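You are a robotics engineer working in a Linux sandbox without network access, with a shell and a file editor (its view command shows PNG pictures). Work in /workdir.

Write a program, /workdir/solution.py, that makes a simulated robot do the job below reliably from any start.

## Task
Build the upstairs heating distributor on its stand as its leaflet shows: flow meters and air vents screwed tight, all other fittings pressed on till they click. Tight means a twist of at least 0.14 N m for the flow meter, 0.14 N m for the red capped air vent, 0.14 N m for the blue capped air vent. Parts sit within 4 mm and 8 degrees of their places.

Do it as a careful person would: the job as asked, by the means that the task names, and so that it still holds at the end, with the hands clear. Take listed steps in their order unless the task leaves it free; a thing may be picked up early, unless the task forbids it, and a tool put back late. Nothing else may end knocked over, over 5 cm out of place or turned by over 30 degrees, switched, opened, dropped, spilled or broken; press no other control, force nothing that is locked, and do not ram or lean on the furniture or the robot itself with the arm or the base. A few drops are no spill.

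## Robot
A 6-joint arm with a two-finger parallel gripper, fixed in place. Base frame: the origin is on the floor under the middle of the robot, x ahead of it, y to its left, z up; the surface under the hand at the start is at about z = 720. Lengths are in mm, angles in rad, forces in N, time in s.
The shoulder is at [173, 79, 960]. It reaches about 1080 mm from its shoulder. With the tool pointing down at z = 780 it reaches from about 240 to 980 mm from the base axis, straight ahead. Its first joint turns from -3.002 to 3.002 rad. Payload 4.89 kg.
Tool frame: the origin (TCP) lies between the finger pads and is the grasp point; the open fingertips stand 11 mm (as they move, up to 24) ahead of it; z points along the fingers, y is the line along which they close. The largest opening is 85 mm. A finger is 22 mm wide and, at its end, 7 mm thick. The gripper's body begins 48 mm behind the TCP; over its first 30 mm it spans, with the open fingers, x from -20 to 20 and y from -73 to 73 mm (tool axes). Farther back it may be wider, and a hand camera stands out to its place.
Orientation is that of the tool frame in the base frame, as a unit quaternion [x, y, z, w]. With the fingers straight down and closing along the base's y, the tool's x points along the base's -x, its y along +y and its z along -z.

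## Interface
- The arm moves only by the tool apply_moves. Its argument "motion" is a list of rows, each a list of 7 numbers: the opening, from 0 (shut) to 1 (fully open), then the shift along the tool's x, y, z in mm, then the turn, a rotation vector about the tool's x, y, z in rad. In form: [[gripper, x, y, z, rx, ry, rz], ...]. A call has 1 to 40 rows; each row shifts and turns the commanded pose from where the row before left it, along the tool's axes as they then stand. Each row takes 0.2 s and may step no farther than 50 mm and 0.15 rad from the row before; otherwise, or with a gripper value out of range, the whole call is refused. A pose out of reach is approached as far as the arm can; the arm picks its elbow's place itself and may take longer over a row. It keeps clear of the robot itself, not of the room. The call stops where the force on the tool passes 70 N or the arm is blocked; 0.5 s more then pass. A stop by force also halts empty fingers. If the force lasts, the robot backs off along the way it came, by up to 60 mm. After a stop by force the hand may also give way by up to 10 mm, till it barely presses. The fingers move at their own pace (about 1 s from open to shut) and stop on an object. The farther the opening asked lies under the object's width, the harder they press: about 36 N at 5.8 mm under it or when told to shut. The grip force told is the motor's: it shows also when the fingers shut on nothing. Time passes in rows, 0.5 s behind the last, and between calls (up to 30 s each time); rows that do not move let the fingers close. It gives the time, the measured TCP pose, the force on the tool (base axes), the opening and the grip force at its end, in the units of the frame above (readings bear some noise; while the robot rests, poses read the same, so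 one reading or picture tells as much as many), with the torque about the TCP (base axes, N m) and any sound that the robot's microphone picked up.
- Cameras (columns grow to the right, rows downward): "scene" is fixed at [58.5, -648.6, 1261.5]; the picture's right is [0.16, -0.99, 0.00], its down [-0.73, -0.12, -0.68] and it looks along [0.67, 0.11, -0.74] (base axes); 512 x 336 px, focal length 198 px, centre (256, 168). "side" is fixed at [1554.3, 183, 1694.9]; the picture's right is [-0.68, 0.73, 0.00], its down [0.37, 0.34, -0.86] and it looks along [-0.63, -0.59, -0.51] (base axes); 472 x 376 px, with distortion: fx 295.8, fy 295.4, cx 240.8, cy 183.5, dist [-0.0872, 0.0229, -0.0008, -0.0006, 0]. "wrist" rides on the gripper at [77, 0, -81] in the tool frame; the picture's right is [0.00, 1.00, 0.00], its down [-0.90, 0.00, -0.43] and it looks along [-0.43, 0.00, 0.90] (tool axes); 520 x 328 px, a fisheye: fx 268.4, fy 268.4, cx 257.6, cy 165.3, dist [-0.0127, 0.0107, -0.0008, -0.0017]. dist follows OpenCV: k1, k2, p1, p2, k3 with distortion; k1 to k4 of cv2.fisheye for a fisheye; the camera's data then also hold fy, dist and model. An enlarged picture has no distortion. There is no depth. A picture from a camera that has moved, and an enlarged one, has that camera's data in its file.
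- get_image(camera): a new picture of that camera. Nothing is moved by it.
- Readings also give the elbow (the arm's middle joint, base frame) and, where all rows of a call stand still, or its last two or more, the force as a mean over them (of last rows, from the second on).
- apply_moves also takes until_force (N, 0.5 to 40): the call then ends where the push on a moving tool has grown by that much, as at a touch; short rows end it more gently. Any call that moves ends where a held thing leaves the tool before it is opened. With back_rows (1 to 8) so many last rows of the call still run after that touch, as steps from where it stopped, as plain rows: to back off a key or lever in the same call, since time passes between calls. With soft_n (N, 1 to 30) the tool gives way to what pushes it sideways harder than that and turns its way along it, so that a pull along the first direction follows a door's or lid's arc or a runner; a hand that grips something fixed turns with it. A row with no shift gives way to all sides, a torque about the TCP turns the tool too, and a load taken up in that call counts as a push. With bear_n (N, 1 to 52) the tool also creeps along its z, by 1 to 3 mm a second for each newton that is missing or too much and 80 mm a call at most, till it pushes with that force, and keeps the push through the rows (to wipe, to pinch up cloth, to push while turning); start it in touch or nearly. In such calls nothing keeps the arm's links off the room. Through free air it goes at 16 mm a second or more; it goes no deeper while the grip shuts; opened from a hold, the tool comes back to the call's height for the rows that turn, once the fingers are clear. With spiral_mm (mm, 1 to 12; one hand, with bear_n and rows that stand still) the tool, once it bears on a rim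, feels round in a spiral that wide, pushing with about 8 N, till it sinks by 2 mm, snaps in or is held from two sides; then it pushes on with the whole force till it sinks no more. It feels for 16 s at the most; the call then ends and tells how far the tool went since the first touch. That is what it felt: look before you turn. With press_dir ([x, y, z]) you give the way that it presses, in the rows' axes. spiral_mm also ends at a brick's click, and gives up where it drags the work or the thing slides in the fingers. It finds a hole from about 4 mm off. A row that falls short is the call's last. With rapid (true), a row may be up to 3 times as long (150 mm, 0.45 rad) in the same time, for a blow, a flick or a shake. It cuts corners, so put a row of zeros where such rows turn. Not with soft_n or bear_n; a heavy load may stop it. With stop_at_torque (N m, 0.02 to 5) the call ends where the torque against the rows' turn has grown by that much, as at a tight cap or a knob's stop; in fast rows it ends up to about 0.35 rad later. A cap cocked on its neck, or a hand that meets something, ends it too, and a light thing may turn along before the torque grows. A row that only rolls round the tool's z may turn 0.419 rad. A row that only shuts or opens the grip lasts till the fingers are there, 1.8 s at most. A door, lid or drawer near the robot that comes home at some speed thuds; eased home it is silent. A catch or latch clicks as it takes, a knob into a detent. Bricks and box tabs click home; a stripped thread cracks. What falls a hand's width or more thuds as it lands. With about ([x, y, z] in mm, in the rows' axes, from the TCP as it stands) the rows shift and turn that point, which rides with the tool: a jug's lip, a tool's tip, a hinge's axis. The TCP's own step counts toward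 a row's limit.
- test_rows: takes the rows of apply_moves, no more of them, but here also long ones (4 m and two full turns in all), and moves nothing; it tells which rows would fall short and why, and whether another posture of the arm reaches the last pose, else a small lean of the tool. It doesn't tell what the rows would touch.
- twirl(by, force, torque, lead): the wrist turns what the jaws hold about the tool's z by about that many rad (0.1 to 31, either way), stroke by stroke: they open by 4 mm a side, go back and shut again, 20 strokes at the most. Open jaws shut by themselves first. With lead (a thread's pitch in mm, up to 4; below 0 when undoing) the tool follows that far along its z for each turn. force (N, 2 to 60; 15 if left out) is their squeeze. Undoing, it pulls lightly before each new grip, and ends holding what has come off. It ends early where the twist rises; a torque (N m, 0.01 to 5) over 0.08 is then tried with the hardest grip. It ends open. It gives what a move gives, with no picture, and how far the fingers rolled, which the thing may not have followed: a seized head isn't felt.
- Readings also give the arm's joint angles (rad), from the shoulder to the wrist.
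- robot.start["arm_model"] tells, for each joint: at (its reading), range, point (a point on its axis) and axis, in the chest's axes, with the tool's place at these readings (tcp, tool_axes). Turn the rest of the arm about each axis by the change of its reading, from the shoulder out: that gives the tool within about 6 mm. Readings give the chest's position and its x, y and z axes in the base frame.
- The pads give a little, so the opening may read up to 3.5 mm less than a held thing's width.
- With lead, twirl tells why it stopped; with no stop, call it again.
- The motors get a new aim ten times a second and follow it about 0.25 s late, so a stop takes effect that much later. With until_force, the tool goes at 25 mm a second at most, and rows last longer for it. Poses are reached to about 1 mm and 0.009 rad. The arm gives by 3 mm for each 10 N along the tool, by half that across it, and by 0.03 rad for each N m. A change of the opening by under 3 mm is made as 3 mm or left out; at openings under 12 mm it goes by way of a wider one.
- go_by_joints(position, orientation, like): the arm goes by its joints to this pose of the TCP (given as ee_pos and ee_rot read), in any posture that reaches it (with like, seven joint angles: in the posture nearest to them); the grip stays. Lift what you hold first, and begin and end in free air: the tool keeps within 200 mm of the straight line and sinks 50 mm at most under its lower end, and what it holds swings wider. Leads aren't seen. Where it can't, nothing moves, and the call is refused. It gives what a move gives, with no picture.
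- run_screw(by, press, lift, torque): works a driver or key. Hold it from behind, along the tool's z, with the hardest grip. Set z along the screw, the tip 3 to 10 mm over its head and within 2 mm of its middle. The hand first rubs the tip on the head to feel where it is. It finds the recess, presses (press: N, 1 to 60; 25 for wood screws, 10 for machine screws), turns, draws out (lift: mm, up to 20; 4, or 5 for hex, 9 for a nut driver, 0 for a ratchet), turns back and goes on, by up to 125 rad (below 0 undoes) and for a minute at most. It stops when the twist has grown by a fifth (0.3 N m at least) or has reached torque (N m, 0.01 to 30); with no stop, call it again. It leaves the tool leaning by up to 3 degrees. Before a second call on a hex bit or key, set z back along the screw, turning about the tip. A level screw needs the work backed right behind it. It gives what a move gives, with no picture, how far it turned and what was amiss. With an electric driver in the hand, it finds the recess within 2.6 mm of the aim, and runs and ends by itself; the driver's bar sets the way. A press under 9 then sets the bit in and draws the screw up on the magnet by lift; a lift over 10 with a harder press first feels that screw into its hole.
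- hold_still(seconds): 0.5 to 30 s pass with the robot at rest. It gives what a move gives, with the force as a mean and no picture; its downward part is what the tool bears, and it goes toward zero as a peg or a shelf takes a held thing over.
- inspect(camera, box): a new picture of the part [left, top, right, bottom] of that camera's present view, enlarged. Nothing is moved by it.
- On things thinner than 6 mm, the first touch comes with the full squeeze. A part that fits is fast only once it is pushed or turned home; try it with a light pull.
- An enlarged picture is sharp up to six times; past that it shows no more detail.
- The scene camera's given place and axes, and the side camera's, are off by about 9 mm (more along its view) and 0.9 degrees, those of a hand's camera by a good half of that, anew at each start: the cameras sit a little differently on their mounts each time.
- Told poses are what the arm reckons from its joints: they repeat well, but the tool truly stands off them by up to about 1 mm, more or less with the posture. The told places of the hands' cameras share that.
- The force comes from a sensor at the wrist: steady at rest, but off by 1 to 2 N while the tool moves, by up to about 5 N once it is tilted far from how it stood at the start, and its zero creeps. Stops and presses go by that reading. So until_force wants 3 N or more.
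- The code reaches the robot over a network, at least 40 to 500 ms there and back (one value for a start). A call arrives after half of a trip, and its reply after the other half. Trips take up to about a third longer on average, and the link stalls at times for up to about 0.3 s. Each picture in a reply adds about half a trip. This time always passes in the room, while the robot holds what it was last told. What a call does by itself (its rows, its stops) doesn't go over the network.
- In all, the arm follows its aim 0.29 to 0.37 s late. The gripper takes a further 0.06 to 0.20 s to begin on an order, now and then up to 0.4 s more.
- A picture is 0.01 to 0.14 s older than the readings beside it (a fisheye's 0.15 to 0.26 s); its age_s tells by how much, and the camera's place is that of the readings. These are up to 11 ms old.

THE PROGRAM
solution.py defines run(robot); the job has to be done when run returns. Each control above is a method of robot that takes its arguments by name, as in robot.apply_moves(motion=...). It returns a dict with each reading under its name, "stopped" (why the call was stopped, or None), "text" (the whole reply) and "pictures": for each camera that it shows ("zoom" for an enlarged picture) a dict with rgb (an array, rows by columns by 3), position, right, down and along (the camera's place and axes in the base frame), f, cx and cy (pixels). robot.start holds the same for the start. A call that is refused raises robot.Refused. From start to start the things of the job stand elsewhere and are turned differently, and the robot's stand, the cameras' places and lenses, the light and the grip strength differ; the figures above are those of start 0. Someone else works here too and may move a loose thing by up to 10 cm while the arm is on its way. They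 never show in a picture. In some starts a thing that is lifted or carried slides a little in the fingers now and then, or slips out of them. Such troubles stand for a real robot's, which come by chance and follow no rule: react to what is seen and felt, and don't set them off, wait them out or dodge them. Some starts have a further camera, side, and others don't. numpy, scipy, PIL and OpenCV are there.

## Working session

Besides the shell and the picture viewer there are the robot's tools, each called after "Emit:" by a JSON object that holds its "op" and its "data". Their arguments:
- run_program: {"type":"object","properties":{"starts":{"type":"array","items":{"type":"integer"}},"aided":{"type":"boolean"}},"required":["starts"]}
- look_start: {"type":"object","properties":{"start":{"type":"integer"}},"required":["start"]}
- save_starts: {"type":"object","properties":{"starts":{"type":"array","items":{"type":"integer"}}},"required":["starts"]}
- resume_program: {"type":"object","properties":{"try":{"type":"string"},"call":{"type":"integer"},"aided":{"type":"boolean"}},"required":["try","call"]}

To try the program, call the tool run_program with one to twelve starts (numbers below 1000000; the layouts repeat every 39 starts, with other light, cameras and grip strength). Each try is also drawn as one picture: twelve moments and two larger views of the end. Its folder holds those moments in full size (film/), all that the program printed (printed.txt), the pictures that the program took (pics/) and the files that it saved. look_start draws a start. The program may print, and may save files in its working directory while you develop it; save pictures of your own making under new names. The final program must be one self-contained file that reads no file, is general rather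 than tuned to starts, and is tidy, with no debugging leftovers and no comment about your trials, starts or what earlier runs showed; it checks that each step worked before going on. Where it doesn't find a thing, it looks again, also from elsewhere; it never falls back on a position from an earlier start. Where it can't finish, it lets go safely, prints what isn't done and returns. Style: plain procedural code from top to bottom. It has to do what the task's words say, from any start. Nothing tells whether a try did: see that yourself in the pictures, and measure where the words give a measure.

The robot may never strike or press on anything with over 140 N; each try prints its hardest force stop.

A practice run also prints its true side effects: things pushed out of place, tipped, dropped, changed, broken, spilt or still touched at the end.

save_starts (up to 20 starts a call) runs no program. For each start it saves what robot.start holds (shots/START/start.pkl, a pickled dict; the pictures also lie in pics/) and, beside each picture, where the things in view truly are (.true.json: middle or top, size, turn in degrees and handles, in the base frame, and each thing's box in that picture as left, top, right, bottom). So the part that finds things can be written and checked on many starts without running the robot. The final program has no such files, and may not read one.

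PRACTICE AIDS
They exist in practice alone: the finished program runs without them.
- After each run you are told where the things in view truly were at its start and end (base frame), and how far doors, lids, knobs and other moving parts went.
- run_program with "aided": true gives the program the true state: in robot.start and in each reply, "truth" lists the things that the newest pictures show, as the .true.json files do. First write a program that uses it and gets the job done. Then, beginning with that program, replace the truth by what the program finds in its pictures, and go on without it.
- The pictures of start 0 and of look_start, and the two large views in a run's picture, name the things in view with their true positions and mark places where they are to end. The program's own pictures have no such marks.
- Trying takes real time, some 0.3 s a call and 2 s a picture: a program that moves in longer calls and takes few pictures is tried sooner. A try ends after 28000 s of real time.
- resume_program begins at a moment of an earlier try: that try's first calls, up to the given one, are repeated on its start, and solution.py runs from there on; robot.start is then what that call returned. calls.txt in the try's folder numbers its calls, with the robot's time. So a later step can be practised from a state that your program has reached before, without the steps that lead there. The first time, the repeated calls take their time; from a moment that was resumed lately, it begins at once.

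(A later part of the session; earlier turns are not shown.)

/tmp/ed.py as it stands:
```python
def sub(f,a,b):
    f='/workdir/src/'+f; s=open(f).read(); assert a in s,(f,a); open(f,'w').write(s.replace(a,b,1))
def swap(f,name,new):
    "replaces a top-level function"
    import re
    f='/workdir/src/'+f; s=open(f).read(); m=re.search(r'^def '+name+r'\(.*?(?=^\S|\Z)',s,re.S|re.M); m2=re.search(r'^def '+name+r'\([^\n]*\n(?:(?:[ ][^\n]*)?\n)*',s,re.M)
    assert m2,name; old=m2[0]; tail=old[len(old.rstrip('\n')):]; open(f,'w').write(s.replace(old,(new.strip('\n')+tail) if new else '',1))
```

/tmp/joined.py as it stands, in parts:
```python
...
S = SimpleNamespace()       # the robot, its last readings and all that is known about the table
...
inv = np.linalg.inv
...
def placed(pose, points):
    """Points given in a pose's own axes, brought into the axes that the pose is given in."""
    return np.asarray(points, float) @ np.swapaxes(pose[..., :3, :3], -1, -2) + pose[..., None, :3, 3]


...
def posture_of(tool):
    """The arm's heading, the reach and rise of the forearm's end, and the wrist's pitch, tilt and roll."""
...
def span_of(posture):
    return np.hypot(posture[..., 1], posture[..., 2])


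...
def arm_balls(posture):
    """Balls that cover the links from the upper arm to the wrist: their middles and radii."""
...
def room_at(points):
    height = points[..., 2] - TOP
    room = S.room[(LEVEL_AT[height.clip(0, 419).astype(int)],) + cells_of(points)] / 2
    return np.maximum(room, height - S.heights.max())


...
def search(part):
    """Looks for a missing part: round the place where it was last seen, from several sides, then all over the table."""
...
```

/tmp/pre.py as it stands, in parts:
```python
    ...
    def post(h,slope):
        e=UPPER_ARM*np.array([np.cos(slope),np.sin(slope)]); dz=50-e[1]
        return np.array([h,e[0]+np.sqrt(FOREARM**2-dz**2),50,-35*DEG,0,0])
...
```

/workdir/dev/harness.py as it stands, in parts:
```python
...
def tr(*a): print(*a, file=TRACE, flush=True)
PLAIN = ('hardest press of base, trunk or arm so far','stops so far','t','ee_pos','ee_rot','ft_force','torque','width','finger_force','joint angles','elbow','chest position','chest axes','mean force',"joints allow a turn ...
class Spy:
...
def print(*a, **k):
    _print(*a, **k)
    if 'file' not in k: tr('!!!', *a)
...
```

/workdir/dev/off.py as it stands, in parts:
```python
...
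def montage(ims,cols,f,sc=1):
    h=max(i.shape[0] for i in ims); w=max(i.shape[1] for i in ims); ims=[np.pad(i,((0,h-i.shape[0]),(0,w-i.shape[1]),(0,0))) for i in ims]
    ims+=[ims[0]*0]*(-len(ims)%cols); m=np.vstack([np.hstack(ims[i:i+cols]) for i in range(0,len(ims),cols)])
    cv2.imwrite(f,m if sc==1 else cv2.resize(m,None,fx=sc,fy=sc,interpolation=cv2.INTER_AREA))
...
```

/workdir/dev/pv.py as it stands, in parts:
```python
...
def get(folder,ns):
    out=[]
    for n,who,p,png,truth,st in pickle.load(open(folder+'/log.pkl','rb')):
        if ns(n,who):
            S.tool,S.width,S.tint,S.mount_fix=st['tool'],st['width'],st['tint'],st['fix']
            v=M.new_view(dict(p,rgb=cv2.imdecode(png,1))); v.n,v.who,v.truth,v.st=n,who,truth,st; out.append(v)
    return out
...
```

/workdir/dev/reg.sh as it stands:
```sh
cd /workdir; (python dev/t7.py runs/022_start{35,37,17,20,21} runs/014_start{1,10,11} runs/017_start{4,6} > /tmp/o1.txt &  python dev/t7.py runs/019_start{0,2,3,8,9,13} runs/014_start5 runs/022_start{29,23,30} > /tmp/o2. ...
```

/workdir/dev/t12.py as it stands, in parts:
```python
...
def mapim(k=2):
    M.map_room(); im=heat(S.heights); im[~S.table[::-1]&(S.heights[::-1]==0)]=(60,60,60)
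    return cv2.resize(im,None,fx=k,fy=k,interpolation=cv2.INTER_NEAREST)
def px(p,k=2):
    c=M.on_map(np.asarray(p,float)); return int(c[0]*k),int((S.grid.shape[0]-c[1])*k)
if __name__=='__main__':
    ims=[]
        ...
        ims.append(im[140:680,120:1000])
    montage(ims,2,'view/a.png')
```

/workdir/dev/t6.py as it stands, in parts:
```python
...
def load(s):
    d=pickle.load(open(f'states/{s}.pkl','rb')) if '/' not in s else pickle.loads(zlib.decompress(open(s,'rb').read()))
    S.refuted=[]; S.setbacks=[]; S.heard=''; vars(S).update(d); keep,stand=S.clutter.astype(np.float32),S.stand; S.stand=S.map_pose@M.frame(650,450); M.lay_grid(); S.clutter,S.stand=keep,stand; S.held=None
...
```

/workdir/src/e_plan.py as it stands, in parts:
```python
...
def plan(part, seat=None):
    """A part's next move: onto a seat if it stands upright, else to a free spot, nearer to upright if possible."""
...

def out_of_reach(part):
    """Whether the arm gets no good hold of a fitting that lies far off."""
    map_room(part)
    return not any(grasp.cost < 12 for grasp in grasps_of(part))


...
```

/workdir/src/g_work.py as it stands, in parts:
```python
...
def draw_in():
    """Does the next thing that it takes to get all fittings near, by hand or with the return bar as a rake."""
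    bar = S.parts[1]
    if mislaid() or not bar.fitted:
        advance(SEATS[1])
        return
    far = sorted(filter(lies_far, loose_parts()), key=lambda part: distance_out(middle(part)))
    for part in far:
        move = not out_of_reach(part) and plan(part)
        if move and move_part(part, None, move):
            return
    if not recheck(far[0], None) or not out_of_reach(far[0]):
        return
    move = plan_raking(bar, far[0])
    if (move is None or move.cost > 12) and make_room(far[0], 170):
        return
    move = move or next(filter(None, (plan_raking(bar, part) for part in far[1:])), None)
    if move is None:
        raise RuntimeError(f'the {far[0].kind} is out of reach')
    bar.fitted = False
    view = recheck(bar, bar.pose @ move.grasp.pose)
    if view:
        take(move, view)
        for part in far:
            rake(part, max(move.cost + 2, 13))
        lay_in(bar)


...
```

```bash
cd /workdir && python - <<'E'
import sys; sys.path.insert(0,'dev')
from ed import *
swap('e_plan.py','out_of_reach','''
def plan_fetching(part):
    """The move that fetches a far fitting by hand, or None if the arm gets no good hold of it."""
    move = plan(part)
    return move if move and move.grasp.cost < 12 else None
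''')
sub('g_work.py',"move = not out_of_reach(part) and plan(part)","move = plan_fetching(part)")
sub('g_work.py',"or not out_of_reach(far[0]):","or plan_fetching(far[0]):")
E
(python dev/t10.py 22 1 5 6 9 10 14 24 25 31 > /tmp/o1.txt & python dev/t10.py 0 2 3 12 26 32 33 34 36 38 > /tmp/o2.txt; wait); cat /tmp/o1.txt /tmp/o2.txt | sed 's/np.float64//g; s/array//g; s/(((.*//; s/\. */ /g' | tr -d '\n' | sed 's/ t [0-9]*\([0-9][0-9]*:\)/\n\1/g; s/  */ /g'; python dev/build.py
```

```text
22: move actuator [ 220 -216 ] -> [370 150 ] c17 w40 move red vent [ 401 -135 ] -> [301 92 ] c35 w30 move meter [ 317 -184 ] -> [196 274 ] c39 w58 DONE
1: move blue vent [-465 -224 ] -> [-324 -122 ] c36 w30 move actuator [ 300 -224 ] -> [410 40 ] c18 w40 DONE
5: move meter [413 -47 ] -> [280 200 ] c15 w26 move meter [ 373 -139 ] -> [256 74 ] c33 w26 DONE
6: move red vent [ 378 -221 ] -> [360 220 ] c17 w30 DONE
9: move meter [ 302 -221 ] -> [233 160 ] c32 w26 move meter [ 384 -193 ] -> [-380 190 ] c19 w26 DONE
0: move actuator [ 232 -244 ] -> [380 100 ] c18 w40 move meter [ 416 -215 ] -> [456 104 ] c34 w26 DONE
4: move actuator [ 246 -221 ] -> [370 140 ] c15 w40 move red vent [ 411 -108 ] -> [340 290 ] c17 w30 move meter [ 373 -176 ] -> [354 38 ] c40 w58 DONE
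4: move red vent [ 387 -171 ] -> [250 130 ] c18 w30 DONE
5: move meter [ 374 -229 ] -> [376 -76 ] c35 w26 DONE
1: move meter [ 414 -129 ] -> [301 108 ] c32 w26 move meter [ 301 -236 ] -> [415 179 ] c40 w58 DONE
0: move clip [-337 217 ] -> [-350 -50 ] c17 w20 DONE
2: move meter [ 341 -176 ] -> [470 120 ] c14 w26 move meter [ 252 -248 ] -> [429 32 ] c41 w58 DONE
3: move meter [ 267 -235 ] -> [346 143 ] c32 w26 move meter [ 394 -184 ] -> [405 105 ] c32 w26 DONE
2: move actuator [ 222 -262 ] -> [-310 -130 ] c17 w40 take sw15 c7 4 rake meter [ 309 -242 ] r986 c7 2 -> [ 284 -225 ] 959 (([146 15, 0 , 11 , 20 ]), (0 0), 30, (7 5), (28 5)) move meter [ 284 -225 ] -> [226 16 ] c37 w58 DONE
6: take sw7 c5 9 rake meter [ 355 -228 ] r971 c5 8 -> [ 330 -210 ] 943 (([143 8, 0 , 16 , 20 ]), (0 0), 30, (8 0), (33 0)) move meter [ 330 -210 ] -> [ 253 -133 ] c35 w26 DONE
2: DONE
3: move meter [279 194 ] -> [-395 -85 ] c36 w26 DONE
4: move meter [452 -56 ] -> [305 118 ] c34 w26 move meter [ 260 -189 ] -> [352 218 ] c35 w26 move red vent [ 346 -186 ] -> [-306 -15 ] c38 w50 DONE
6: move meter [ 93 -283 ] -> [241 82 ] c34 w26 move red vent [ 404 -123 ] -> [346 75 ] c36 w30 DONE
8: move actuator [ 373 -227 ] -> [320 120 ] c20 w40 DONE t 11781 lines
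```

Emit:
{"op": "run_program", "data": {"starts": [79,82,83,84,86,87,88,89,90,92,93,94], "aided": true}}

```text
start 79: the program ran to its end; ended at 2045 s after 597 calls; force stops 0; side effects: none; picture: runs/031_start79/film.png
truly, at the start (base frame, mm): flow bar middle [677.0, -512.0, 750.0], turned 45.0 degrees; return bar middle [721.0, -556.0, 750.0], turned 45.0 degrees; saddle clip middle [397.0, -735.0, 731.0], turned -178.0 degrees; saddle clip middle [400.0, -404.0, 731.0], turned -165.0 degrees; saddle clip middle [438.0, -535.0, 731.0], turned -19.0 degrees; saddle clip middle [360.0, -491.0, 731.0], turned -171.0 degrees; flow meter middle [649.0, -177.0, 733.0], turned 67.0 degrees; flow meter middle [904.0, -231.0, 733.0], turned 130.0 degrees; flow meter middle [862.0, -164.0, 733.0], turned 138.0 degrees; red capped air vent middle [965.0, -114.0, 735.0], turned -8.0 degrees; blue capped air vent middle [423.0, -868.0, 735.0], turned -4.0 degrees; valve actuator middle [836.0, -311.0, 740.0], turned -38.0 degrees; valve actuator middle [750.0, -61.0, 740.0], turned 22.0 degrees; valve actuator middle [777.0, -171.0, 740.0], turned -107.0 degrees; valve actuator middle [963.0, -331.0, 740.0], turned -140.0 degrees; red dial thermometer middle [493.0, -770.0, 734.0], turned 59.0 degrees
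truly, at the end (base frame, mm): flow bar middle [538.0, -375.0, 800.0], turned 45.0 degrees; return bar middle [601.0, -438.0, 767.0], turned 45.0 degrees; saddle clip middle [544.0, -495.0, 777.0], turned -134.0 degrees; saddle clip middle [643.0, -269.0, 810.0], turned -135.0 degrees; saddle clip middle [707.0, -332.0, 777.0], turned 46.0 degrees; saddle clip middle [481.0, -431.0, 810.0], turned -135.0 degrees; flow meter middle [579.0, -333.0, 846.0], turned -51.0 degrees; flow meter middle [614.0, -298.0, 846.0], turned -38.0 degrees; flow meter middle [544.0, -369.0, 846.0], turned -131.0 degrees; flow meter middle [509.0, -404.0, 846.0], turned -67.0 degrees; red capped air vent middle [672.0, -239.0, 842.0], turned -42.0 degrees; blue capped air vent middle [736.0, -303.0, 809.0], turned -98.0 degrees; valve actuator middle [678.0, -361.0, 810.0], turned -95.0 degrees; valve actuator middle [607.0, -432.0, 810.0], turned 23.0 degrees; valve actuator middle [643.0, -397.0, 810.0], turned 59.0 degrees; valve actuator middle [572.0, -468.0, 810.0], turned -143.0 degrees
filled 20 t 2044.9 cpu 151 wall 2134

start 82: the program ran to its end; ended at 1948 s after 616 calls; force stops 0; side effects: none; picture: runs/031_start82/film.png
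truly, at the start (base frame, mm): flow bar middle [510.0, -216.0, 750.0], turned -90.0 degrees; return bar middle [447.0, -216.0, 750.0], turned -90.0 degrees; saddle clip middle [781.0, -112.0, 731.0], turned 155.0 degrees; saddle clip middle [781.0, -2.0, 731.0], turned 106.0 degrees; saddle clip middle [661.0, 68.0, 731.0], turned 89.0 degrees; saddle clip middle [803.0, 171.0, 731.0], turned 104.0 degrees; flow meter middle [607.0, -545.0, 733.0], turned -171.0 degrees; flow meter middle [462.0, -487.0, 733.0], turned -92.0 degrees; flow meter middle [401.0, -481.0, 733.0], turned 128.0 degrees; flow meter middle [688.0, -582.0, 733.0], turned 154.0 degrees; red capped air vent middle [719.0, -485.0, 735.0], turned 132.0 degrees; blue capped air vent middle [667.0, 119.0, 735.0], turned -165.0 degrees; valve actuator middle [783.0, -392.0, 740.0], turned 10.0 degrees; valve actuator middle [447.0, -644.0, 740.0], turned 116.0 degrees; valve actuator middle [651.0, -687.0, 740.0], turned 145.0 degrees; valve actuator middle [524.0, -501.0, 740.0], turned 134.0 degrees
truly, at the end (base frame, mm): flow bar middle [705.0, -216.0, 800.0], turned -90.0 degrees; return bar middle [615.0, -217.0, 767.0], turned -90.0 degrees; saddle clip middle [615.0, -365.0, 777.0], turned 90.0 degrees; saddle clip middle [705.0, -365.0, 810.0], turned 90.0 degrees; saddle clip middle [705.0, -135.0, 810.0], turned 90.0 degrees; saddle clip middle [615.0, -135.0, 777.0], turned 90.0 degrees; flow meter middle [705.0, -274.0, 846.0], turned 31.0 degrees; flow meter middle [705.0, -324.0, 846.0], turned -96.0 degrees; flow meter middle [705.0, -174.0, 846.0], turned -109.0 degrees; flow meter middle [705.0, -224.0, 846.0], turned -94.0 degrees; red capped air vent middle [704.0,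 -406.0, 842.0], turned -58.0 degrees; blue capped air vent middle [615.0, -407.0, 809.0], turned 22.0 degrees; valve actuator middle [615.0, -225.0, 810.0], turned -37.0 degrees; valve actuator middle [615.0, -275.0, 810.0], turned 13.0 degrees; valve actuator middle [615.0, -325.0, 810.0], turned 38.0 degrees; valve actuator middle [615.0, -175.0, 810.0], turned 26.0 degrees
Setback: something lies where the red handle was to go.
Setback: something lies where the red handle was to go.
Setback: the meter left the fingers.
Setback: the meter left the fingers.
Setback: the meter left the fingers.
Setback: the actuator left the fingers.
filled 20 t 1948.3 cpu 160 wall 2102

start 83: the program ran to its end; ended at 1325 s after 697 calls; force stops 0; side effects: none; picture: runs/031_start83/film.png
truly, at the start (base frame, mm): flow bar middle [747.0, -371.0, 750.0], turned 45.0 degrees; return bar middle [792.0, -415.0, 750.0], turned 45.0 degrees; saddle clip middle [634.0, -621.0, 731.0], turned 113.0 degrees; saddle clip middle [228.0, -330.0, 731.0], turned -141.0 degrees; saddle clip middle [450.0, -303.0, 731.0], turned -46.0 degrees; saddle clip middle [496.0, -481.0, 731.0], turned -135.0 degrees; flow meter middle [868.0, -27.0, 733.0], turned 59.0 degrees; flow meter middle [1027.0, -77.0, 733.0], turned -43.0 degrees; flow meter middle [823.0, -98.0, 733.0], turned -137.0 degrees; flow meter middle [990.0, 17.0, 733.0], turned 126.0 degrees; red capped air vent middle [947.0, 114.0, 735.0], turned 150.0 degrees; blue capped air vent middle [529.0, -689.0, 735.0], turned 88.0 degrees; valve actuator middle [566.0, -193.0, 740.0], turned -147.0 degrees; valve actuator middle [935.0, -133.0, 740.0], turned 170.0 degrees; valve actuator middle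 [823.0, 125.0, 740.0], turned 84.0 degrees; valve actuator middle [663.0, 13.0, 740.0], turned 166.0 degrees
truly, at the end (base frame, mm): flow bar middle [608.0, -233.0, 800.0], turned 45.0 degrees; return bar middle [709.0, -332.0, 743.0], turned 45.0 degrees; saddle clip middle [634.0, -621.0, 731.0], turned 113.0 degrees; saddle clip middle [228.0, -330.0, 731.0], turned -141.0 degrees; saddle clip middle [450.0, -303.0, 731.0], turned -46.0 degrees; saddle clip middle [496.0, -481.0, 731.0], turned -135.0 degrees; flow meter middle [868.0, -27.0, 733.0], turned 59.0 degrees; flow meter middle [1027.0, -77.0, 733.0], turned -43.0 degrees; flow meter middle [823.0, -98.0, 733.0], turned -137.0 degrees; flow meter middle [990.0, 17.0, 733.0], turned 126.0 degrees; red capped air vent middle [947.0, 114.0, 735.0], turned 150.0 degrees; blue capped air vent middle [529.0, -689.0, 735.0], turned 88.0 degrees; valve actuator middle [772.0, 23.0, 740.0], turned -5.0 degrees; valve actuator middle [935.0, -133.0, 740.0], turned 170.0 degrees; valve actuator middle [823.0, 125.0, 740.0], turned 84.0 degrees; valve actuator middle [663.0, 13.0, 740.0], turned 166.0 degrees
Setback: the return bar left the fingers.
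Not done. Still to be put on: return bar, clip, clip, clip, clip, blue vent, red vent, meter, meter, meter, meter, actuator, actuator, actuator, actuator, blue handle, red handle, blue dial, red dial
filled 1 t 1324.9 cpu 77 wall 1750

start 84: the program ran to its end; ended at 2015 s after 655 calls; force stops 0; side effects: none; picture: runs/031_start84/film.png
truly, at the start (base frame, mm): flow bar middle [641.0, -547.0, 750.0], turned 45.0 degrees; return bar middle [686.0, -592.0, 750.0], turned 45.0 degrees; saddle clip middle [425.0, -722.0, 731.0], turned 171.0 degrees; saddle clip middle [358.0, -574.0, 731.0], turned 152.0 degrees; saddle clip middle [312.0, -484.0, 731.0], turned 11.0 degrees; saddle clip middle [481.0, -759.0, 731.0], turned -50.0 degrees; flow meter middle [714.0, -251.0, 733.0], turned 105.0 degrees; flow meter middle [767.0, -319.0, 733.0], turned -50.0 degrees; flow meter middle [895.0, -366.0, 733.0], turned -52.0 degrees; flow meter middle [830.0, -248.0, 733.0], turned -33.0 degrees; red capped air vent middle [983.0, -306.0, 735.0], turned 120.0 degrees; blue capped air vent middle [252.0, -714.0, 735.0], turned 170.0 degrees; valve actuator middle [725.0, -142.0, 740.0], turned 130.0 degrees; valve actuator middle [764.0, -25.0, 740.0], turned -2.0 degrees; valve actuator middle [645.0, -166.0, 740.0], turned 149.0 degrees; valve actuator middle [822.0, -94.0, 740.0], turned -112.0 degrees
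truly, at the end (base frame, mm): flow bar middle [503.0, -408.0, 800.0], turned 45.0 degrees; return bar middle [568.0, -472.0, 767.0], turned 45.0 degrees; saddle clip middle [509.0, -530.0, 777.0], turned -135.0 degrees; saddle clip middle [672.0, -368.0, 777.0], turned -135.0 degrees; saddle clip middle [608.0, -304.0, 810.0], turned 45.0 degrees; saddle clip middle [446.0, -467.0, 810.0], turned 45.0 degrees; flow meter middle [509.0, -402.0, 846.0], turned -117.0 degrees; flow meter middle [474.0, -437.0, 846.0], turned 39.0 degrees; flow meter middle [580.0, -331.0, 846.0], turned 30.0 degrees; flow meter middle [545.0, -367.0, 846.0], turned 41.0 degrees; red capped air vent middle [638.0, -273.0, 842.0], turned -99.0 degrees; blue capped air vent middle [702.0, -337.0, 809.0], turned 64.0 degrees; valve actuator middle [609.0, -430.0, 810.0], turned 27.0 degrees; valve actuator middle [574.0, -466.0, 810.0], turned -163.0 degrees; valve actuator middle [644.0, -395.0, 810.0], turned -161.0 degrees; valve actuator middle [539.0, -501.0, 810.0], turned 26.0 degrees
Setback: the arm could not go down.
Setback: the hand could not rise.
Setback: the arm could not go down.
Setback: the hand could not rise.
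Setback: the meter left the fingers.
Setback: the actuator left the fingers.
Setback: the actuator left the fingers.
Setback: there is no clear way for the arm.
filled 20 t 2015.2 cpu 162 wall 2176

start 86: the program ran to its end; ended at 1986 s after 555 calls; force stops 0; side effects: none; picture: runs/031_start86/film.png
truly, at the start (base frame, mm): flow bar middle [641.0, -477.0, 750.0], turned 45.0 degrees; return bar middle [686.0, -521.0, 750.0], turned 45.0 degrees; saddle clip middle [486.0, -735.0, 731.0], turned 8.0 degrees; saddle clip middle [408.0, -647.0, 731.0], turned -131.0 degrees; saddle clip middle [355.0, -400.0, 731.0], turned 109.0 degrees; saddle clip middle [278.0, -591.0, 731.0], turned 101.0 degrees; flow meter middle [755.0, -187.0, 733.0], turned -33.0 degrees; flow meter middle [905.0, -323.0, 733.0], turned 104.0 degrees; flow meter middle [587.0, -175.0, 733.0], turned -118.0 degrees; flow meter middle [830.0, -23.0, 733.0], turned 26.0 degrees; red capped air vent middle [771.0, 14.0, 735.0], turned 14.0 degrees; blue capped air vent middle [417.0, -561.0, 735.0], turned -4.0 degrees; valve actuator middle [600.0, -54.0, 740.0], turned 39.0 degrees; valve actuator middle [661.0, -109.0, 740.0], turned 179.0 degrees; valve actuator middle [878.0, -225.0, 740.0], turned 85.0 degrees; valve actuator middle [869.0, -102.0, 740.0], turned -80.0 degrees
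truly, at the end (base frame, mm): flow bar middle [503.0, -338.0, 800.0], turned 45.0 degrees; return bar middle [566.0, -402.0, 767.0], turned 45.0 degrees; saddle clip middle [672.0, -297.0, 777.0], turned 45.0 degrees; saddle clip middle [509.0, -460.0, 777.0], turned -135.0 degrees; saddle clip middle [445.0, -396.0, 810.0], turned 45.0 degrees; saddle clip middle [608.0, -233.0, 810.0], turned -135.0 degrees; flow meter middle [544.0, -296.0, 846.0], turned 63.0 degrees; flow meter middle [580.0, -261.0, 846.0], turned -123.0 degrees; flow meter middle [474.0, -367.0, 846.0], turned 50.0 degrees; flow meter middle [509.0, -332.0, 846.0], turned -126.0 degrees; red capped air vent middle [638.0, -203.0, 842.0], turned 36.0 degrees; blue capped air vent middle [701.0, -267.0, 809.0], turned -32.0 degrees; valve actuator middle [537.0, -431.0, 810.0], turned -133.0 degrees; valve actuator middle [643.0, -325.0, 810.0], turned -54.0 degrees; valve actuator middle [608.0, -360.0, 810.0], turned -138.0 degrees; valve actuator middle [572.0, -396.0, 810.0], turned 59.0 degrees
Setback: the blue vent is no longer where it was.
filled 20 t 1985.6 cpu 145 wall 2053

start 87: the program ran to its end; ended at 2152 s after 638 calls; force stops 0; side effects: none; picture: runs/031_start87/film.png
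truly, at the start (base frame, mm): flow bar middle [641.0, -547.0, 750.0], turned 45.0 degrees; return bar middle [686.0, -592.0, 750.0], turned 45.0 degrees; saddle clip middle [324.0, -506.0, 731.0], turned -140.0 degrees; saddle clip middle [410.0, -813.0, 731.0], turned 48.0 degrees; saddle clip middle [378.0, -422.0, 731.0], turned -163.0 degrees; saddle clip middle [342.0, -721.0, 731.0], turned 68.0 degrees; flow meter middle [966.0, -283.0, 733.0], turned 103.0 degrees; flow meter middle [928.0, -360.0, 733.0], turned 125.0 degrees; flow meter middle [783.0, -347.0, 733.0], turned -172.0 degrees; flow meter middle [591.0, -208.0, 733.0], turned -172.0 degrees; red capped air vent middle [847.0, -161.0, 735.0], turned 77.0 degrees; blue capped air vent middle [426.0, -705.0, 735.0], turned -33.0 degrees; valve actuator middle [764.0, -229.0, 740.0], turned -127.0 degrees; valve actuator middle [846.0, -286.0, 740.0], turned 79.0 degrees; valve actuator middle [725.0, -125.0, 740.0], turned -91.0 degrees; valve actuator middle [773.0, -59.0, 740.0], turned -129.0 degrees
truly, at the end (base frame, mm): flow bar middle [503.0, -409.0, 800.0], turned 45.0 degrees; return bar middle [567.0, -472.0, 767.0], turned 45.0 degrees; saddle clip middle [446.0, -467.0, 810.0], turned -135.0 degrees; saddle clip middle [672.0, -368.0, 777.0], turned 45.0 degrees; saddle clip middle [608.0, -304.0, 810.0], turned -135.0 degrees; saddle clip middle [509.0, -530.0, 777.0], turned 45.0 degrees; flow meter middle [474.0, -438.0, 846.0], turned -37.0 degrees; flow meter middle [509.0, -403.0, 846.0], turned -172.0 degrees; flow meter middle [544.0, -367.0, 846.0], turned 68.0 degrees; flow meter middle [580.0, -332.0, 846.0], turned -115.0 degrees; red capped air vent middle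 [638.0, -274.0, 842.0], turned 81.0 degrees; blue capped air vent middle [701.0, -337.0, 809.0], turned -137.0 degrees; valve actuator middle [643.0, -395.0, 810.0], turned 74.0 degrees; valve actuator middle [537.0, -501.0, 810.0], turned -145.0 degrees; valve actuator middle [573.0, -466.0, 810.0], turned -30.0 degrees; valve actuator middle [608.0, -431.0, 810.0], turned 101.0 degrees
Setback: the return bar left the fingers.
Setback: the meter is no longer where it was.
Setback: the actuator left the fingers.
Setback: the actuator is no longer where it was.
filled 20 t 2152.1 cpu 156 wall 2172

start 88: the program ran to its end; ended at 1852 s after 569 calls; force stops 0; side effects: none; picture: runs/031_start88/film.png
truly, at the start (base frame, mm): flow bar middle [677.0, -441.0, 750.0], turned 45.0 degrees; return bar middle [721.0, -486.0, 750.0], turned 45.0 degrees; saddle clip middle [412.0, -286.0, 731.0], turned 159.0 degrees; saddle clip middle [421.0, -674.0, 731.0], turned -174.0 degrees; saddle clip middle [351.0, -362.0, 731.0], turned 3.0 degrees; saddle clip middle [433.0, -764.0, 731.0], turned -143.0 degrees; flow meter middle [864.0, -181.0, 733.0], turned 65.0 degrees; flow meter middle [721.0, -53.0, 733.0], turned 173.0 degrees; flow meter middle [1041.0, -168.0, 733.0], turned -64.0 degrees; flow meter middle [952.0, -150.0, 733.0], turned -45.0 degrees; red capped air vent middle [727.0, 147.0, 735.0], turned 84.0 degrees; blue capped air vent middle [407.0, -539.0, 735.0], turned 1.0 degrees; valve actuator middle [932.0, -319.0, 740.0], turned 77.0 degrees; valve actuator middle [649.0, -80.0, 740.0], turned 131.0 degrees; valve actuator middle [771.0, -121.0, 740.0], turned 125.0 degrees; valve actuator middle [887.0, -43.0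, 740.0], turned -117.0 degrees
truly, at the end (base frame, mm): flow bar middle [538.0, -304.0, 800.0], turned 45.0 degrees; return bar middle [602.0, -367.0, 767.0], turned 45.0 degrees; saddle clip middle [644.0, -198.0, 810.0], turned -135.0 degrees; saddle clip middle [707.0, -261.0, 777.0], turned -135.0 degrees; saddle clip middle [481.0, -361.0, 810.0], turned 45.0 degrees; saddle clip middle [545.0, -424.0, 777.0], turned -135.0 degrees; flow meter middle [544.0, -298.0, 846.0], turned -50.0 degrees; flow meter middle [579.0, -262.0, 846.0], turned 47.0 degrees; flow meter middle [509.0, -333.0, 846.0], turned -141.0 degrees; flow meter middle [614.0, -227.0, 846.0], turned 64.0 degrees; red capped air vent middle [672.0, -168.0, 842.0], turned -85.0 degrees; blue capped air vent middle [736.0, -231.0, 809.0], turned -152.0 degrees; valve actuator middle [573.0, -396.0, 810.0], turned -132.0 degrees; valve actuator middle [678.0, -290.0, 810.0], turned -73.0 degrees; valve actuator middle [608.0, -361.0, 810.0], turned 30.0 degrees; valve actuator middle [643.0, -325.0, 810.0], turned 65.0 degrees
filled 20 t 1851.7 cpu 142 wall 2044

start 89: the program ran to its end; ended at 2373 s after 662 calls; force stops 0; side effects: none; picture: runs/031_start89/film.png
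truly, at the start (base frame, mm): flow bar middle [641.0, -406.0, 750.0], turned 45.0 degrees; return bar middle [686.0, -450.0, 750.0], turned 45.0 degrees; saddle clip middle [284.0, -346.0, 731.0], turned 105.0 degrees; saddle clip middle [344.0, -456.0, 731.0], turned 72.0 degrees; saddle clip middle [422.0, -488.0, 731.0], turned -160.0 degrees; saddle clip middle [395.0, -563.0, 731.0], turned 99.0 degrees; flow meter middle [835.0, 106.0, 733.0], turned -27.0 degrees; flow meter middle [869.0, -266.0, 733.0], turned -118.0 degrees; flow meter middle [801.0, -164.0, 733.0], turned -105.0 degrees; flow meter middle [868.0, 1.0, 733.0], turned -19.0 degrees; red capped air vent middle [747.0, -85.0, 735.0], turned -117.0 degrees; blue capped air vent middle [408.0, -657.0, 735.0], turned -178.0 degrees; valve actuator middle [581.0, -99.0, 740.0], turned 58.0 degrees; valve actuator middle [625.0, 65.0, 740.0], turned -15.0 degrees; valve actuator middle [941.0, -145.0, 740.0], turned 31.0 degrees; valve actuator middle [730.0, 59.0, 740.0], turned 140.0 degrees
truly, at the end (base frame, mm): flow bar middle [503.0, -268.0, 800.0], turned 45.0 degrees; return bar middle [568.0, -331.0, 767.0], turned 45.0 degrees; saddle clip middle [445.0, -325.0, 810.0], turned 45.0 degrees; saddle clip middle [608.0, -163.0, 810.0], turned 45.0 degrees; saddle clip middle [509.0, -389.0, 777.0], turned -135.0 degrees; saddle clip middle [672.0, -226.0, 777.0], turned -135.0 degrees; flow meter middle [544.0, -227.0, 846.0], turned 50.0 degrees; flow meter middle [509.0, -262.0, 846.0], turned 82.0 degrees; flow meter middle [473.0, -298.0, 846.0], turned 70.0 degrees; flow meter middle [579.0, -191.0, 846.0], turned 69.0 degrees; red capped air vent middle [637.0, -133.0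, 842.0], turned 84.0 degrees; blue capped air vent middle [702.0, -195.0, 809.0], turned 79.0 degrees; valve actuator middle [538.0, -360.0, 810.0], turned -89.0 degrees; valve actuator middle [574.0, -325.0, 810.0], turned 60.0 degrees; valve actuator middle [644.0, -254.0, 810.0], turned -98.0 degrees; valve actuator middle [609.0, -289.0, 810.0], turned -80.0 degrees
Setback: the return bar does not lie right in its cradles.
Setback: the meter left the fingers.
Setback: the meter left the fingers.
Setback: the actuator left the fingers.
Setback: the red handle left the fingers.
filled 20 t 2372.8 cpu 155 wall 2324

start 90: the program ran to its end; ended at 1575 s after 434 calls; force stops 0; side effects: none; picture: runs/031_start90/film.png
truly, at the start (base frame, mm): flow bar middle [712.0, -406.0, 750.0], turned 45.0 degrees; return bar middle [757.0, -450.0, 750.0], turned 45.0 degrees; saddle clip middle [394.0, -494.0, 731.0], turned 127.0 degrees; saddle clip middle [456.0, -418.0, 731.0], turned -26.0 degrees; saddle clip middle [677.0, -360.0, 731.0], turned 144.0 degrees; saddle clip middle [289.0, -307.0, 731.0], turned 73.0 degrees; flow meter middle [647.0, -119.0, 733.0], turned 28.0 degrees; flow meter middle [951.0, -98.0, 733.0], turned 126.0 degrees; flow meter middle [859.0, 2.0, 733.0], turned 67.0 degrees; flow meter middle [1018.0, -229.0, 733.0], turned 104.0 degrees; red capped air vent middle [767.0, -37.0, 735.0], turned -155.0 degrees; blue capped air vent middle [520.0, -726.0, 735.0], turned 164.0 degrees; valve actuator middle [971.0, -304.0, 740.0], turned 130.0 degrees; valve actuator middle [921.0, -257.0, 740.0], turned -155.0 degrees; valve actuator middle [879.0, -151.0, 740.0], turned 164.0 degrees; valve actuator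 middle [799.0, 99.0, 740.0], turned -6.0 degrees
truly, at the end (base frame, mm): flow bar middle [573.0, -268.0, 800.0], turned 45.0 degrees; return bar middle [638.0, -331.0, 767.0], turned 45.0 degrees; saddle clip middle [743.0, -226.0, 777.0], turned -135.0 degrees; saddle clip middle [580.0, -389.0, 777.0], turned 45.0 degrees; saddle clip middle [679.0, -163.0, 810.0], turned -135.0 degrees; saddle clip middle [516.0, -325.0, 810.0], turned 45.0 degrees; flow meter middle [647.0, -119.0, 733.0], turned 28.0 degrees; flow meter middle [615.0, -227.0, 846.0], turned 42.0 degrees; flow meter middle [544.0, -297.0, 846.0], turned -114.0 degrees; flow meter middle [579.0, -262.0, 846.0], turned 38.0 degrees; red capped air vent middle [708.0, -134.0, 842.0], turned -55.0 degrees; blue capped air vent middle [773.0, -197.0, 809.0], turned 50.0 degrees; valve actuator middle [763.0, -439.0, 745.0], turned 60.0 degrees; valve actuator middle [968.0, -203.0, 740.0], turned -17.0 degrees; valve actuator middle [879.0, -151.0, 740.0], turned 164.0 degrees; valve actuator middle [799.0, 99.0, 740.0], turned -6.0 degrees
Setback: the actuator is no longer where it was.
Setback: the fingers find no way to the meter.
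Setback: the fingers find no way to the meter.
Setback: the fingers find no way to the meter.
Setback: the fingers find no way to the meter.
Setback: the fingers find no way to the meter.
Setback: the fingers find no way to the meter.
Setback: the fingers find no way to the meter.
Setback: the fingers find no way to the meter.
Setback: the fingers find no way to the meter.
Setback: the fingers find no way to the meter.
Setback: the fingers find no way to the meter.
Setback: the fingers find no way to the meter.
Setback: the fingers find no way to the meter.
Setback: the fingers find no way to the meter.
Setback: the fingers find no way to the meter.
Setback: the fingers find no way to the meter.
Not done. Still to be put on: meter, actuator, actuator, actuator, actuator, blue handle, red handle, blue dial, red dial
filled 11 t 1574.3 cpu 141 wall 1641

start 92: the program ran to its end; ended at 2098 s after 569 calls; force stops 0; side effects: none; picture: runs/031_start92/film.png
truly, at the start (base frame, mm): flow bar middle [712.0, -406.0, 750.0], turned 45.0 degrees; return bar middle [757.0, -450.0, 750.0], turned 45.0 degrees; saddle clip middle [644.0, -391.0, 731.0], turned 140.0 degrees; saddle clip middle [418.0, -567.0, 731.0], turned -172.0 degrees; saddle clip middle [424.0, -690.0, 731.0], turned 18.0 degrees; saddle clip middle [449.0, -287.0, 731.0], turned 148.0 degrees; flow meter middle [656.0, -62.0, 733.0], turned -160.0 degrees; flow meter middle [740.0, 0.0, 733.0], turned -35.0 degrees; flow meter middle [1018.0, -137.0, 733.0], turned 69.0 degrees; flow meter middle [837.0, -70.0, 733.0], turned -132.0 degrees; red capped air vent middle [997.0, -62.0, 735.0], turned 137.0 degrees; blue capped air vent middle [352.0, -377.0, 735.0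], turned 55.0 degrees; valve actuator middle [682.0, 56.0, 740.0], turned -128.0 degrees; valve actuator middle [959.0, -259.0, 740.0], turned 149.0 degrees; valve actuator middle [962.0, 24.0, 740.0], turned -20.0 degrees; valve actuator middle [871.0, -117.0, 740.0], turned 34.0 degrees
truly, at the end (base frame, mm): flow bar middle [573.0, -268.0, 800.0], turned 45.0 degrees; return bar middle [637.0, -331.0, 767.0], turned 45.0 degrees; saddle clip middle [516.0, -325.0, 810.0], turned -135.0 degrees; saddle clip middle [743.0, -226.0, 777.0], turned -135.0 degrees; saddle clip middle [580.0, -389.0, 777.0], turned 45.0 degrees; saddle clip middle [679.0, -163.0, 810.0], turned -135.0 degrees; flow meter middle [615.0, -227.0, 846.0], turned 36.0 degrees; flow meter middle [544.0, -297.0, 846.0], turned 29.0 degrees; flow meter middle [579.0, -262.0, 846.0], turned -138.0 degrees; flow meter middle [650.0, -191.0, 846.0], turned 79.0 degrees; red capped air vent middle [708.0, -134.0, 842.0], turned -103.0 degrees; blue capped air vent middle [771.0, -196.0, 809.0], turned -144.0 degrees; valve actuator middle [643.0, -325.0, 810.0], turned 29.0 degrees; valve actuator middle [608.0, -361.0, 810.0], turned -117.0 degrees; valve actuator middle [713.0, -255.0, 810.0], turned 117.0 degrees; valve actuator middle [678.0, -290.0, 810.0], turned 68.0 degrees
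Setback: there is no clear way for the arm.
Setback: there is no clear way for the arm.
Setback: there is no clear way for the arm.
Setback: the arm could not go down.
Setback: the hand could not rise.
Setback: the arm could not go down.
Setback: the hand could not rise.
filled 20 t 2098.1 cpu 142 wall 2236

start 93: the program ran to its end; ended at 1864 s after 595 calls; force stops 0; side effects: none; picture: runs/031_start93/film.png
truly, at the start (base frame, mm): flow bar middle [641.0, -476.0, 750.0], turned 45.0 degrees; return bar middle [772.0, -527.0, 749.0], turned 46.0 degrees; saddle clip middle [356.0, -536.0, 731.0], turned 119.0 degrees; saddle clip middle [596.0, -686.0, 731.0], turned -53.0 degrees; saddle clip middle [183.0, -542.0, 731.0], turned -139.0 degrees; saddle clip middle [432.0, -613.0, 731.0], turned -106.0 degrees; flow meter middle [852.0, 5.0, 733.0], turned -28.0 degrees; flow meter middle [888.0, -316.0, 733.0], turned 55.0 degrees; flow meter middle [658.0, -110.0, 733.0], turned -87.0 degrees; flow meter middle [699.0, -155.0, 733.0], turned -179.0 degrees; red capped air vent middle [769.0, 15.0, 735.0], turned 75.0 degrees; blue capped air vent middle [522.0, -714.0, 735.0], turned 88.0 degrees; valve actuator middle [811.0, -58.0, 740.0], turned 51.0 degrees; valve actuator middle [834.0, -149.0, 740.0], turned -15.0 degrees; valve actuator middle [549.0, -155.0, 740.0], turned 113.0 degrees; valve actuator middle [731.0, -43.0, 740.0], turned -109.0 degrees
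truly, at the end (base frame, mm): flow bar middle [503.0, -338.0, 800.0], turned 45.0 degrees; return bar middle [567.0, -403.0, 767.0], turned 45.0 degrees; saddle clip middle [446.0, -396.0, 810.0], turned 45.0 degrees; saddle clip middle [608.0, -233.0, 810.0], turned 45.0 degrees; saddle clip middle [509.0, -460.0, 777.0], turned -135.0 degrees; saddle clip middle [672.0, -297.0, 777.0], turned -135.0 degrees; flow meter middle [580.0, -262.0, 846.0], turned 23.0 degrees; flow meter middle [474.0, -367.0, 846.0], turned 30.0 degrees; flow meter middle [545.0, -297.0, 846.0], turned 65.0 degrees; flow meter middle [509.0, -332.0, 846.0], turned 169.0 degrees; red capped air vent middle [638.0, -204.0, 842.0], turned -113.0 degrees; blue capped air vent middle [701.0, -268.0, 809.0], turned -114.0 degrees; valve actuator middle [537.0, -432.0, 810.0], turned 48.0 degrees; valve actuator middle [608.0, -361.0, 810.0], turned 79.0 degrees; valve actuator middle [549.0, -159.0, 740.0], turned 117.0 degrees; valve actuator middle [573.0, -397.0, 810.0], turned 28.0 degrees
Setback: a finger met something beside the actuator.
Setback: a finger met something beside the actuator.
Setback: the clip did not click.
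Setback: the blue vent left the fingers.
Setback: the arm could not go down.
Setback: the hand could not rise.
Setback: the hand could not rise.
Setback: something was in the way of the arm.
Setback: something was in the way of the arm.
Setback: the arm could not go down.
Setback: the hand could not rise.
Setback: the hand could not rise.
Setback: the hand could not rise.
Setback: something was in the way of the arm.
Setback: the meter left the fingers.
Setback: the fingers did not shut on the actuator as they should.
Setback: the fingers find no way to the actuator.
Setback: the fingers find no way to the actuator.
Setback: the fingers find no way to the actuator.
Setback: the fingers find no way to the actuator.
Setback: the fingers find no way to the actuator.
Setback: the fingers find no way to the actuator.
Setback: the fingers find no way to the actuator.
Setback: the fingers find no way to the actuator.
Setback: the fingers find no way to the actuator.
Setback: the fingers find no way to the actuator.
Setback: the fingers find no way to the actuator.
Setback: the fingers find no way to the actuator.
Setback: a finger met something beside the actuator.
Setback: the fingers find no way to the actuator.
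Not done. Still to be put on: actuator, blue handle, red handle, blue dial, red dial
filled 15 t 1864.3 cpu 181 wall 2070

start 94: the program ran to its end; ended at 2330 s after 711 calls; force stops 0; side effects: none; picture: runs/031_start94/film.png
truly, at the start (base frame, mm): flow bar middle [712.0, -406.0, 750.0], turned 45.0 degrees; return bar middle [757.0, -450.0, 750.0], turned 45.0 degrees; saddle clip middle [551.0, -643.0, 731.0], turned 133.0 degrees; saddle clip middle [515.0, -209.0, 731.0], turned -47.0 degrees; saddle clip middle [400.0, -349.0, 731.0], turned 174.0 degrees; saddle clip middle [325.0, -420.0, 731.0], turned 144.0 degrees; flow meter middle [873.0, -20.0, 733.0], turned 26.0 degrees; flow meter middle [484.0, -274.0, 733.0], turned 11.0 degrees; flow meter middle [636.0, -122.0, 733.0], turned -118.0 degrees; flow meter middle [673.0, -21.0, 733.0], turned -166.0 degrees; red capped air vent middle [784.0, -53.0, 735.0], turned 60.0 degrees; blue capped air vent middle [489.0, -447.0, 735.0], turned 10.0 degrees; valve actuator middle [909.0, -172.0, 740.0], turned -30.0 degrees; valve actuator middle [974.0, -110.0, 740.0], turned 148.0 degrees; valve actuator middle [580.0, -162.0, 740.0], turned 167.0 degrees; valve actuator middle [750.0, 91.0, 740.0], turned -84.0 degrees
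truly, at the end (base frame, mm): flow bar middle [573.0, -267.0, 800.0], turned 45.0 degrees; return bar middle [637.0, -331.0, 767.0], turned 45.0 degrees; saddle clip middle [516.0, -325.0, 810.0], turned -135.0 degrees; saddle clip middle [679.0, -163.0, 810.0], turned 44.0 degrees; saddle clip middle [580.0, -389.0, 777.0], turned -135.0 degrees; saddle clip middle [743.0, -226.0, 777.0], turned -135.0 degrees; flow meter middle [579.0, -261.0, 846.0], turned 33.0 degrees; flow meter middle [544.0, -297.0, 846.0], turned -137.0 degrees; flow meter middle [650.0, -191.0, 846.0], turned -24.0 degrees; flow meter middle [615.0, -226.0, 846.0], turned -39.0 degrees; red capped air vent middle [708.0, -133.0, 842.0], turned 113.0 degrees; blue capped air vent middle [772.0, -196.0, 809.0], turned -69.0 degrees; valve actuator middle [910.0, -171.0, 745.0], turned -50.0 degrees; valve actuator middle [608.0, -360.0, 810.0], turned 34.0 degrees; valve actuator middle [679.0, -289.0, 810.0], turned -18.0 degrees; valve actuator middle [643.0, -325.0, 810.0], turned 58.0 degrees
Setback: the fingers did not shut on the meter as they should.
Setback: the red vent left the fingers.
Setback: the meter left the fingers.
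Setback: the actuator is no longer where it was.
Setback: the actuator is no longer where it was.
Setback: something lies where the actuator was to go.
Setback: the actuator left the fingers.
Setback: the actuator did not find its stud.
Setback: the actuator is no longer where it was.
Setback: the actuator did not find its stud.
Setback: the actuator did not find its stud.
Setback: the actuator did not find its stud.
Setback: the actuator did not find its stud.
Setback: the actuator did not find its stud.
Setback: the actuator is no longer where it was.
Setback: the actuator did not find its stud.
Setback: the actuator is no longer where it was.
Setback: the actuator is no longer where it was.
Not done. Still to be put on: actuator, blue handle, red handle, blue dial, red dial
filled 15 t 2329.5 cpu 181 wall 2475
```

```bash
cd /workdir; for s in 84 92 93; do echo == $s; grep -B3 -E "could not go down|in the way of|no clear way" runs/031_start$s/trace.txt | grep -v "^--$\|picture" | sed 's/  */ /g; s/ T \[[^]]*\]//; s/hardest press of base, trunk or arm so far/hardest/' | cut -c1-300; done
```

```text
== 84
94 draw_in/take/sweep 1 t 215.7 [975.3, -293.1, 799.6] F [0.2, -0.4, -1.9] w 46.4
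95 draw_in/take/lower 9 {'until_force': 7} t 218.8 [975.4, -293.4, 753.8] F [0.5, -0.6, -2.3] w 46.4 the upper arm leant on something, up to 28 N
!!! Setback: the arm could not go down.
102 draw_in/take/sweep 1 t 234.4 [975.4, -292.8, 800.0] F [0.6, -0.1, -1.9] w 46.4
103 draw_in/take/lower 9 {'until_force': 7} t 237.5 [976.1, -293.1, 754.7] F [0.5, -0.4, -1.9] w 46.4 the upper arm leant on something, up to 33 N
!!! Setback: the arm could not go down.
 above -1.0
548 take/grip 1 t 1765.4 [692.8, -169.0, 758.7] F [0.1, -0.4, 0.5] w 39.8
549 take/back_off 5 t 1767.1 [692.8, -169.2, 819.0] F [-0.1, 0.2, -0.8] w 39.8
!!! Setback: there is no clear way for the arm.
== 92
 above 0.3
50 clear_site/take/grip 1 t 139.2 [490.2, -204.7, 747.0] F [0.0, 0.1, -0.1] w 54.4
51 clear_site/take/back_off 5 t 141.3 [490.0, -204.4, 807.0] F [-0.6, 0.2, -0.1] w 54.4
!!! Setback: there is no clear way for the arm.
52 clear_site/recover/back_off 5 t 143.6 [490.2, -204.3, 866.8] F [-0.9, 0.0, -0.2] w 54.4
!!! Setback: there is no clear way for the arm.
53 clear_site/recover/back_off 5 t 145.7 [489.8, -204.2, 926.7] F [-1.0, 0.6, -0.6] w 54.4
!!! Setback: there is no clear way for the arm.
118 draw_in/take/sweep 1 t 322.5 [995.3, -147.2, 802.4] F [-0.7, -0.4, 0.5] w 42.2
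119 draw_in/take/lower 9 {'until_force': 7} t 325.9 [1007.5, -151.8, 755.4] F [-0.6, -0.5, 0.4] w 42.2 the upper arm leant on something, up to 9 N
!!! Setback: the arm could not go down.
126 draw_in/take/sweep 1 t 343.8 [995.5, -146.5, 801.6] F [-1.4, -0.5, 0.3] w 42.2
127 draw_in/take/lower 9 {'until_force': 7} t 347.2 [1007.4, -151.5, 754.6] F [-0.8, -0.5, 0.8] w 42.2 the upper arm leant on something, up to 12 N
!!! Setback: the arm could not go down.
== 93
247 take/sweep 1 t 716.9 [852.8, 4.4, 798.6] F [-1.7, -1.5, 2.9] w 42.5
248 take/lower 9 {'until_force': 7} t 720.0 [853.7, 3.9, 752.9] F [-1.9, -0.8, 3.6] w 42.5 the upper arm leant on something, up to 37 N
!!! Setback: the arm could not go down.
!!! Setback: the hand could not rise.
251 recheck/look_at/travel 4 t 727.5 [859.7, 1.6, 831.7] F [0.2, -0.3, -1.0] w 85.1 the upper arm leant on something, up to 12 N
252 recheck/look_at/travel 4 t 729.1 [853.1, 4.6, 828.6] F [-1.2, 0.0, 3.2] w 85.1
!!! Setback: something was in the way of the arm.
253 recheck/look_at/travel 5 t 733.8 [857.8, -0.9, 831.7] F [-0.2, 0.3, -0.7] w 85.1 the upper arm leant on something, up to 9 N
254 recheck/look_at/travel 4 t 735.3 [854.1, 3.7, 823.4] F [-1.9, -0.3, 1.3] w 85.1
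!!! Setback: something was in the way of the arm.
260 take/sweep 1 t 747.2 [853.0, 4.3, 798.6] F [-1.2, -1.2, 3.1] w 42.5
261 take/lower 9 {'until_force': 7} t 750.4 [853.3, 3.7, 752.5] F [-1.9, -0.7, 3.4] w 42.5 the upper arm leant on something, up to 38 N
!!! Setback: the arm could not go down.
!!! Setback: the hand could not rise.
265 recheck/look_at/travel 31 t 764.2 [657.1, -102.4, 829.9] F [-0.2, 0.0, -0.7] w 85.1 the upper arm leant on something, up to 16 N
266 recheck/look_at/travel 4 t 765.7 [683.7, -92.4, 827.8] F [-0.8, -0.1, -0.4] w 85.1
!!! Setback: something was in the way of the arm.
```

```bash
cd /workdir && cat > dev/t13.py <<'E'
# where the arm was when it leant on something: t13.py run call ...
import sys; sys.path.insert(0,'dev')
from t12 import *
import glob,re
def state_before(run,call):
    fs=sorted(glob.glob(run+'/state_*.bin')); return ([f for f in fs if int(f[-8:-4])<=call] or fs[:1])[-1]
if __name__=='__main__':
  ims=[]
  for a in sys.argv[1:]:
    r,call=a.split(':'); run='runs/'+r.replace('s','_start'); call=int(call); load(state_before(run,call))
    log=[l for l in pickle.load(open(run+'/log.pkl','rb')) if l[0]<call][-1]; tool=log[5]['tool'].copy()
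    line=[l for l in open(run+'/trace.txt') if l.startswith(f'{call} ')][0]; tool[:3,3]=eval(re.search(r' t [\d.]+ (\[.*?\])',line)[1])
    im=mapim(); post=M.posture_of(tool); c,rad=M.arm_balls(post); g=M.room_at(c)-rad; k=np.argsort(g)[:3]
    print(a,'posture',post.round(2),'span %.0f'%M.span_of(post),'gaps',[(int(i),round(g[i],1),M.placed(np.linalg.inv(S.stand),[c[i]])[0].round().tolist()) for i in k],'top',S.heights.max())
    for p,q in zip(c,rad): cv2.circle(im,px(p),int(q/2.5*2),(255,255,255),1)
    ims.append(im[:420,200:900])
  montage(ims,2,'view/a.png')
E
python dev/t13.py 031s84:95 031s92:119 031s93:248 019s13:460 | sed 's/np.float64//g'
```

```text
031s84:95 posture [ -0.34 750.74 -95.53  -0.65  -0.47   0.54] span 757 gaps [(13, (9.0), [231.0, 368.0, 334.0]), (15, (24.0), [184.0, 308.0, 343.0]), (17, (26.0), [141.0, 253.0, 325.0])] top 268.0
031s92:119 posture [ -0.4  780.9  -13.08  -0.24   0.41   1.52] span 781 gaps [(13, (4.0), [61.0, 302.0, 344.0]), (7, (14.0), [35.0, 365.0, 325.0]), (9, (14.0), [51.0, 327.0, 336.0])] top 274.0
031s93:248 posture [ -0.21 804.52  51.19   0.5    0.13  -2.91] span 806 gaps [(13, (4.0), [215.0, 355.0, 325.0]), (14, (9.0), [234.0, 327.0, 333.0]), (15, (22.0), [177.0, 289.0, 333.0])] top 264.0
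019s13:460 posture [ -0.34 780.41 -40.28  -0.5   -0.16   0.28] span 781 gaps [(13, (-23.0), [81.0, 366.0, 330.0]), (14, (-18.0), [96.0, 335.0, 338.0]), (10, (12.0), [78.0, 372.0, 328.0])] top 266.0
```

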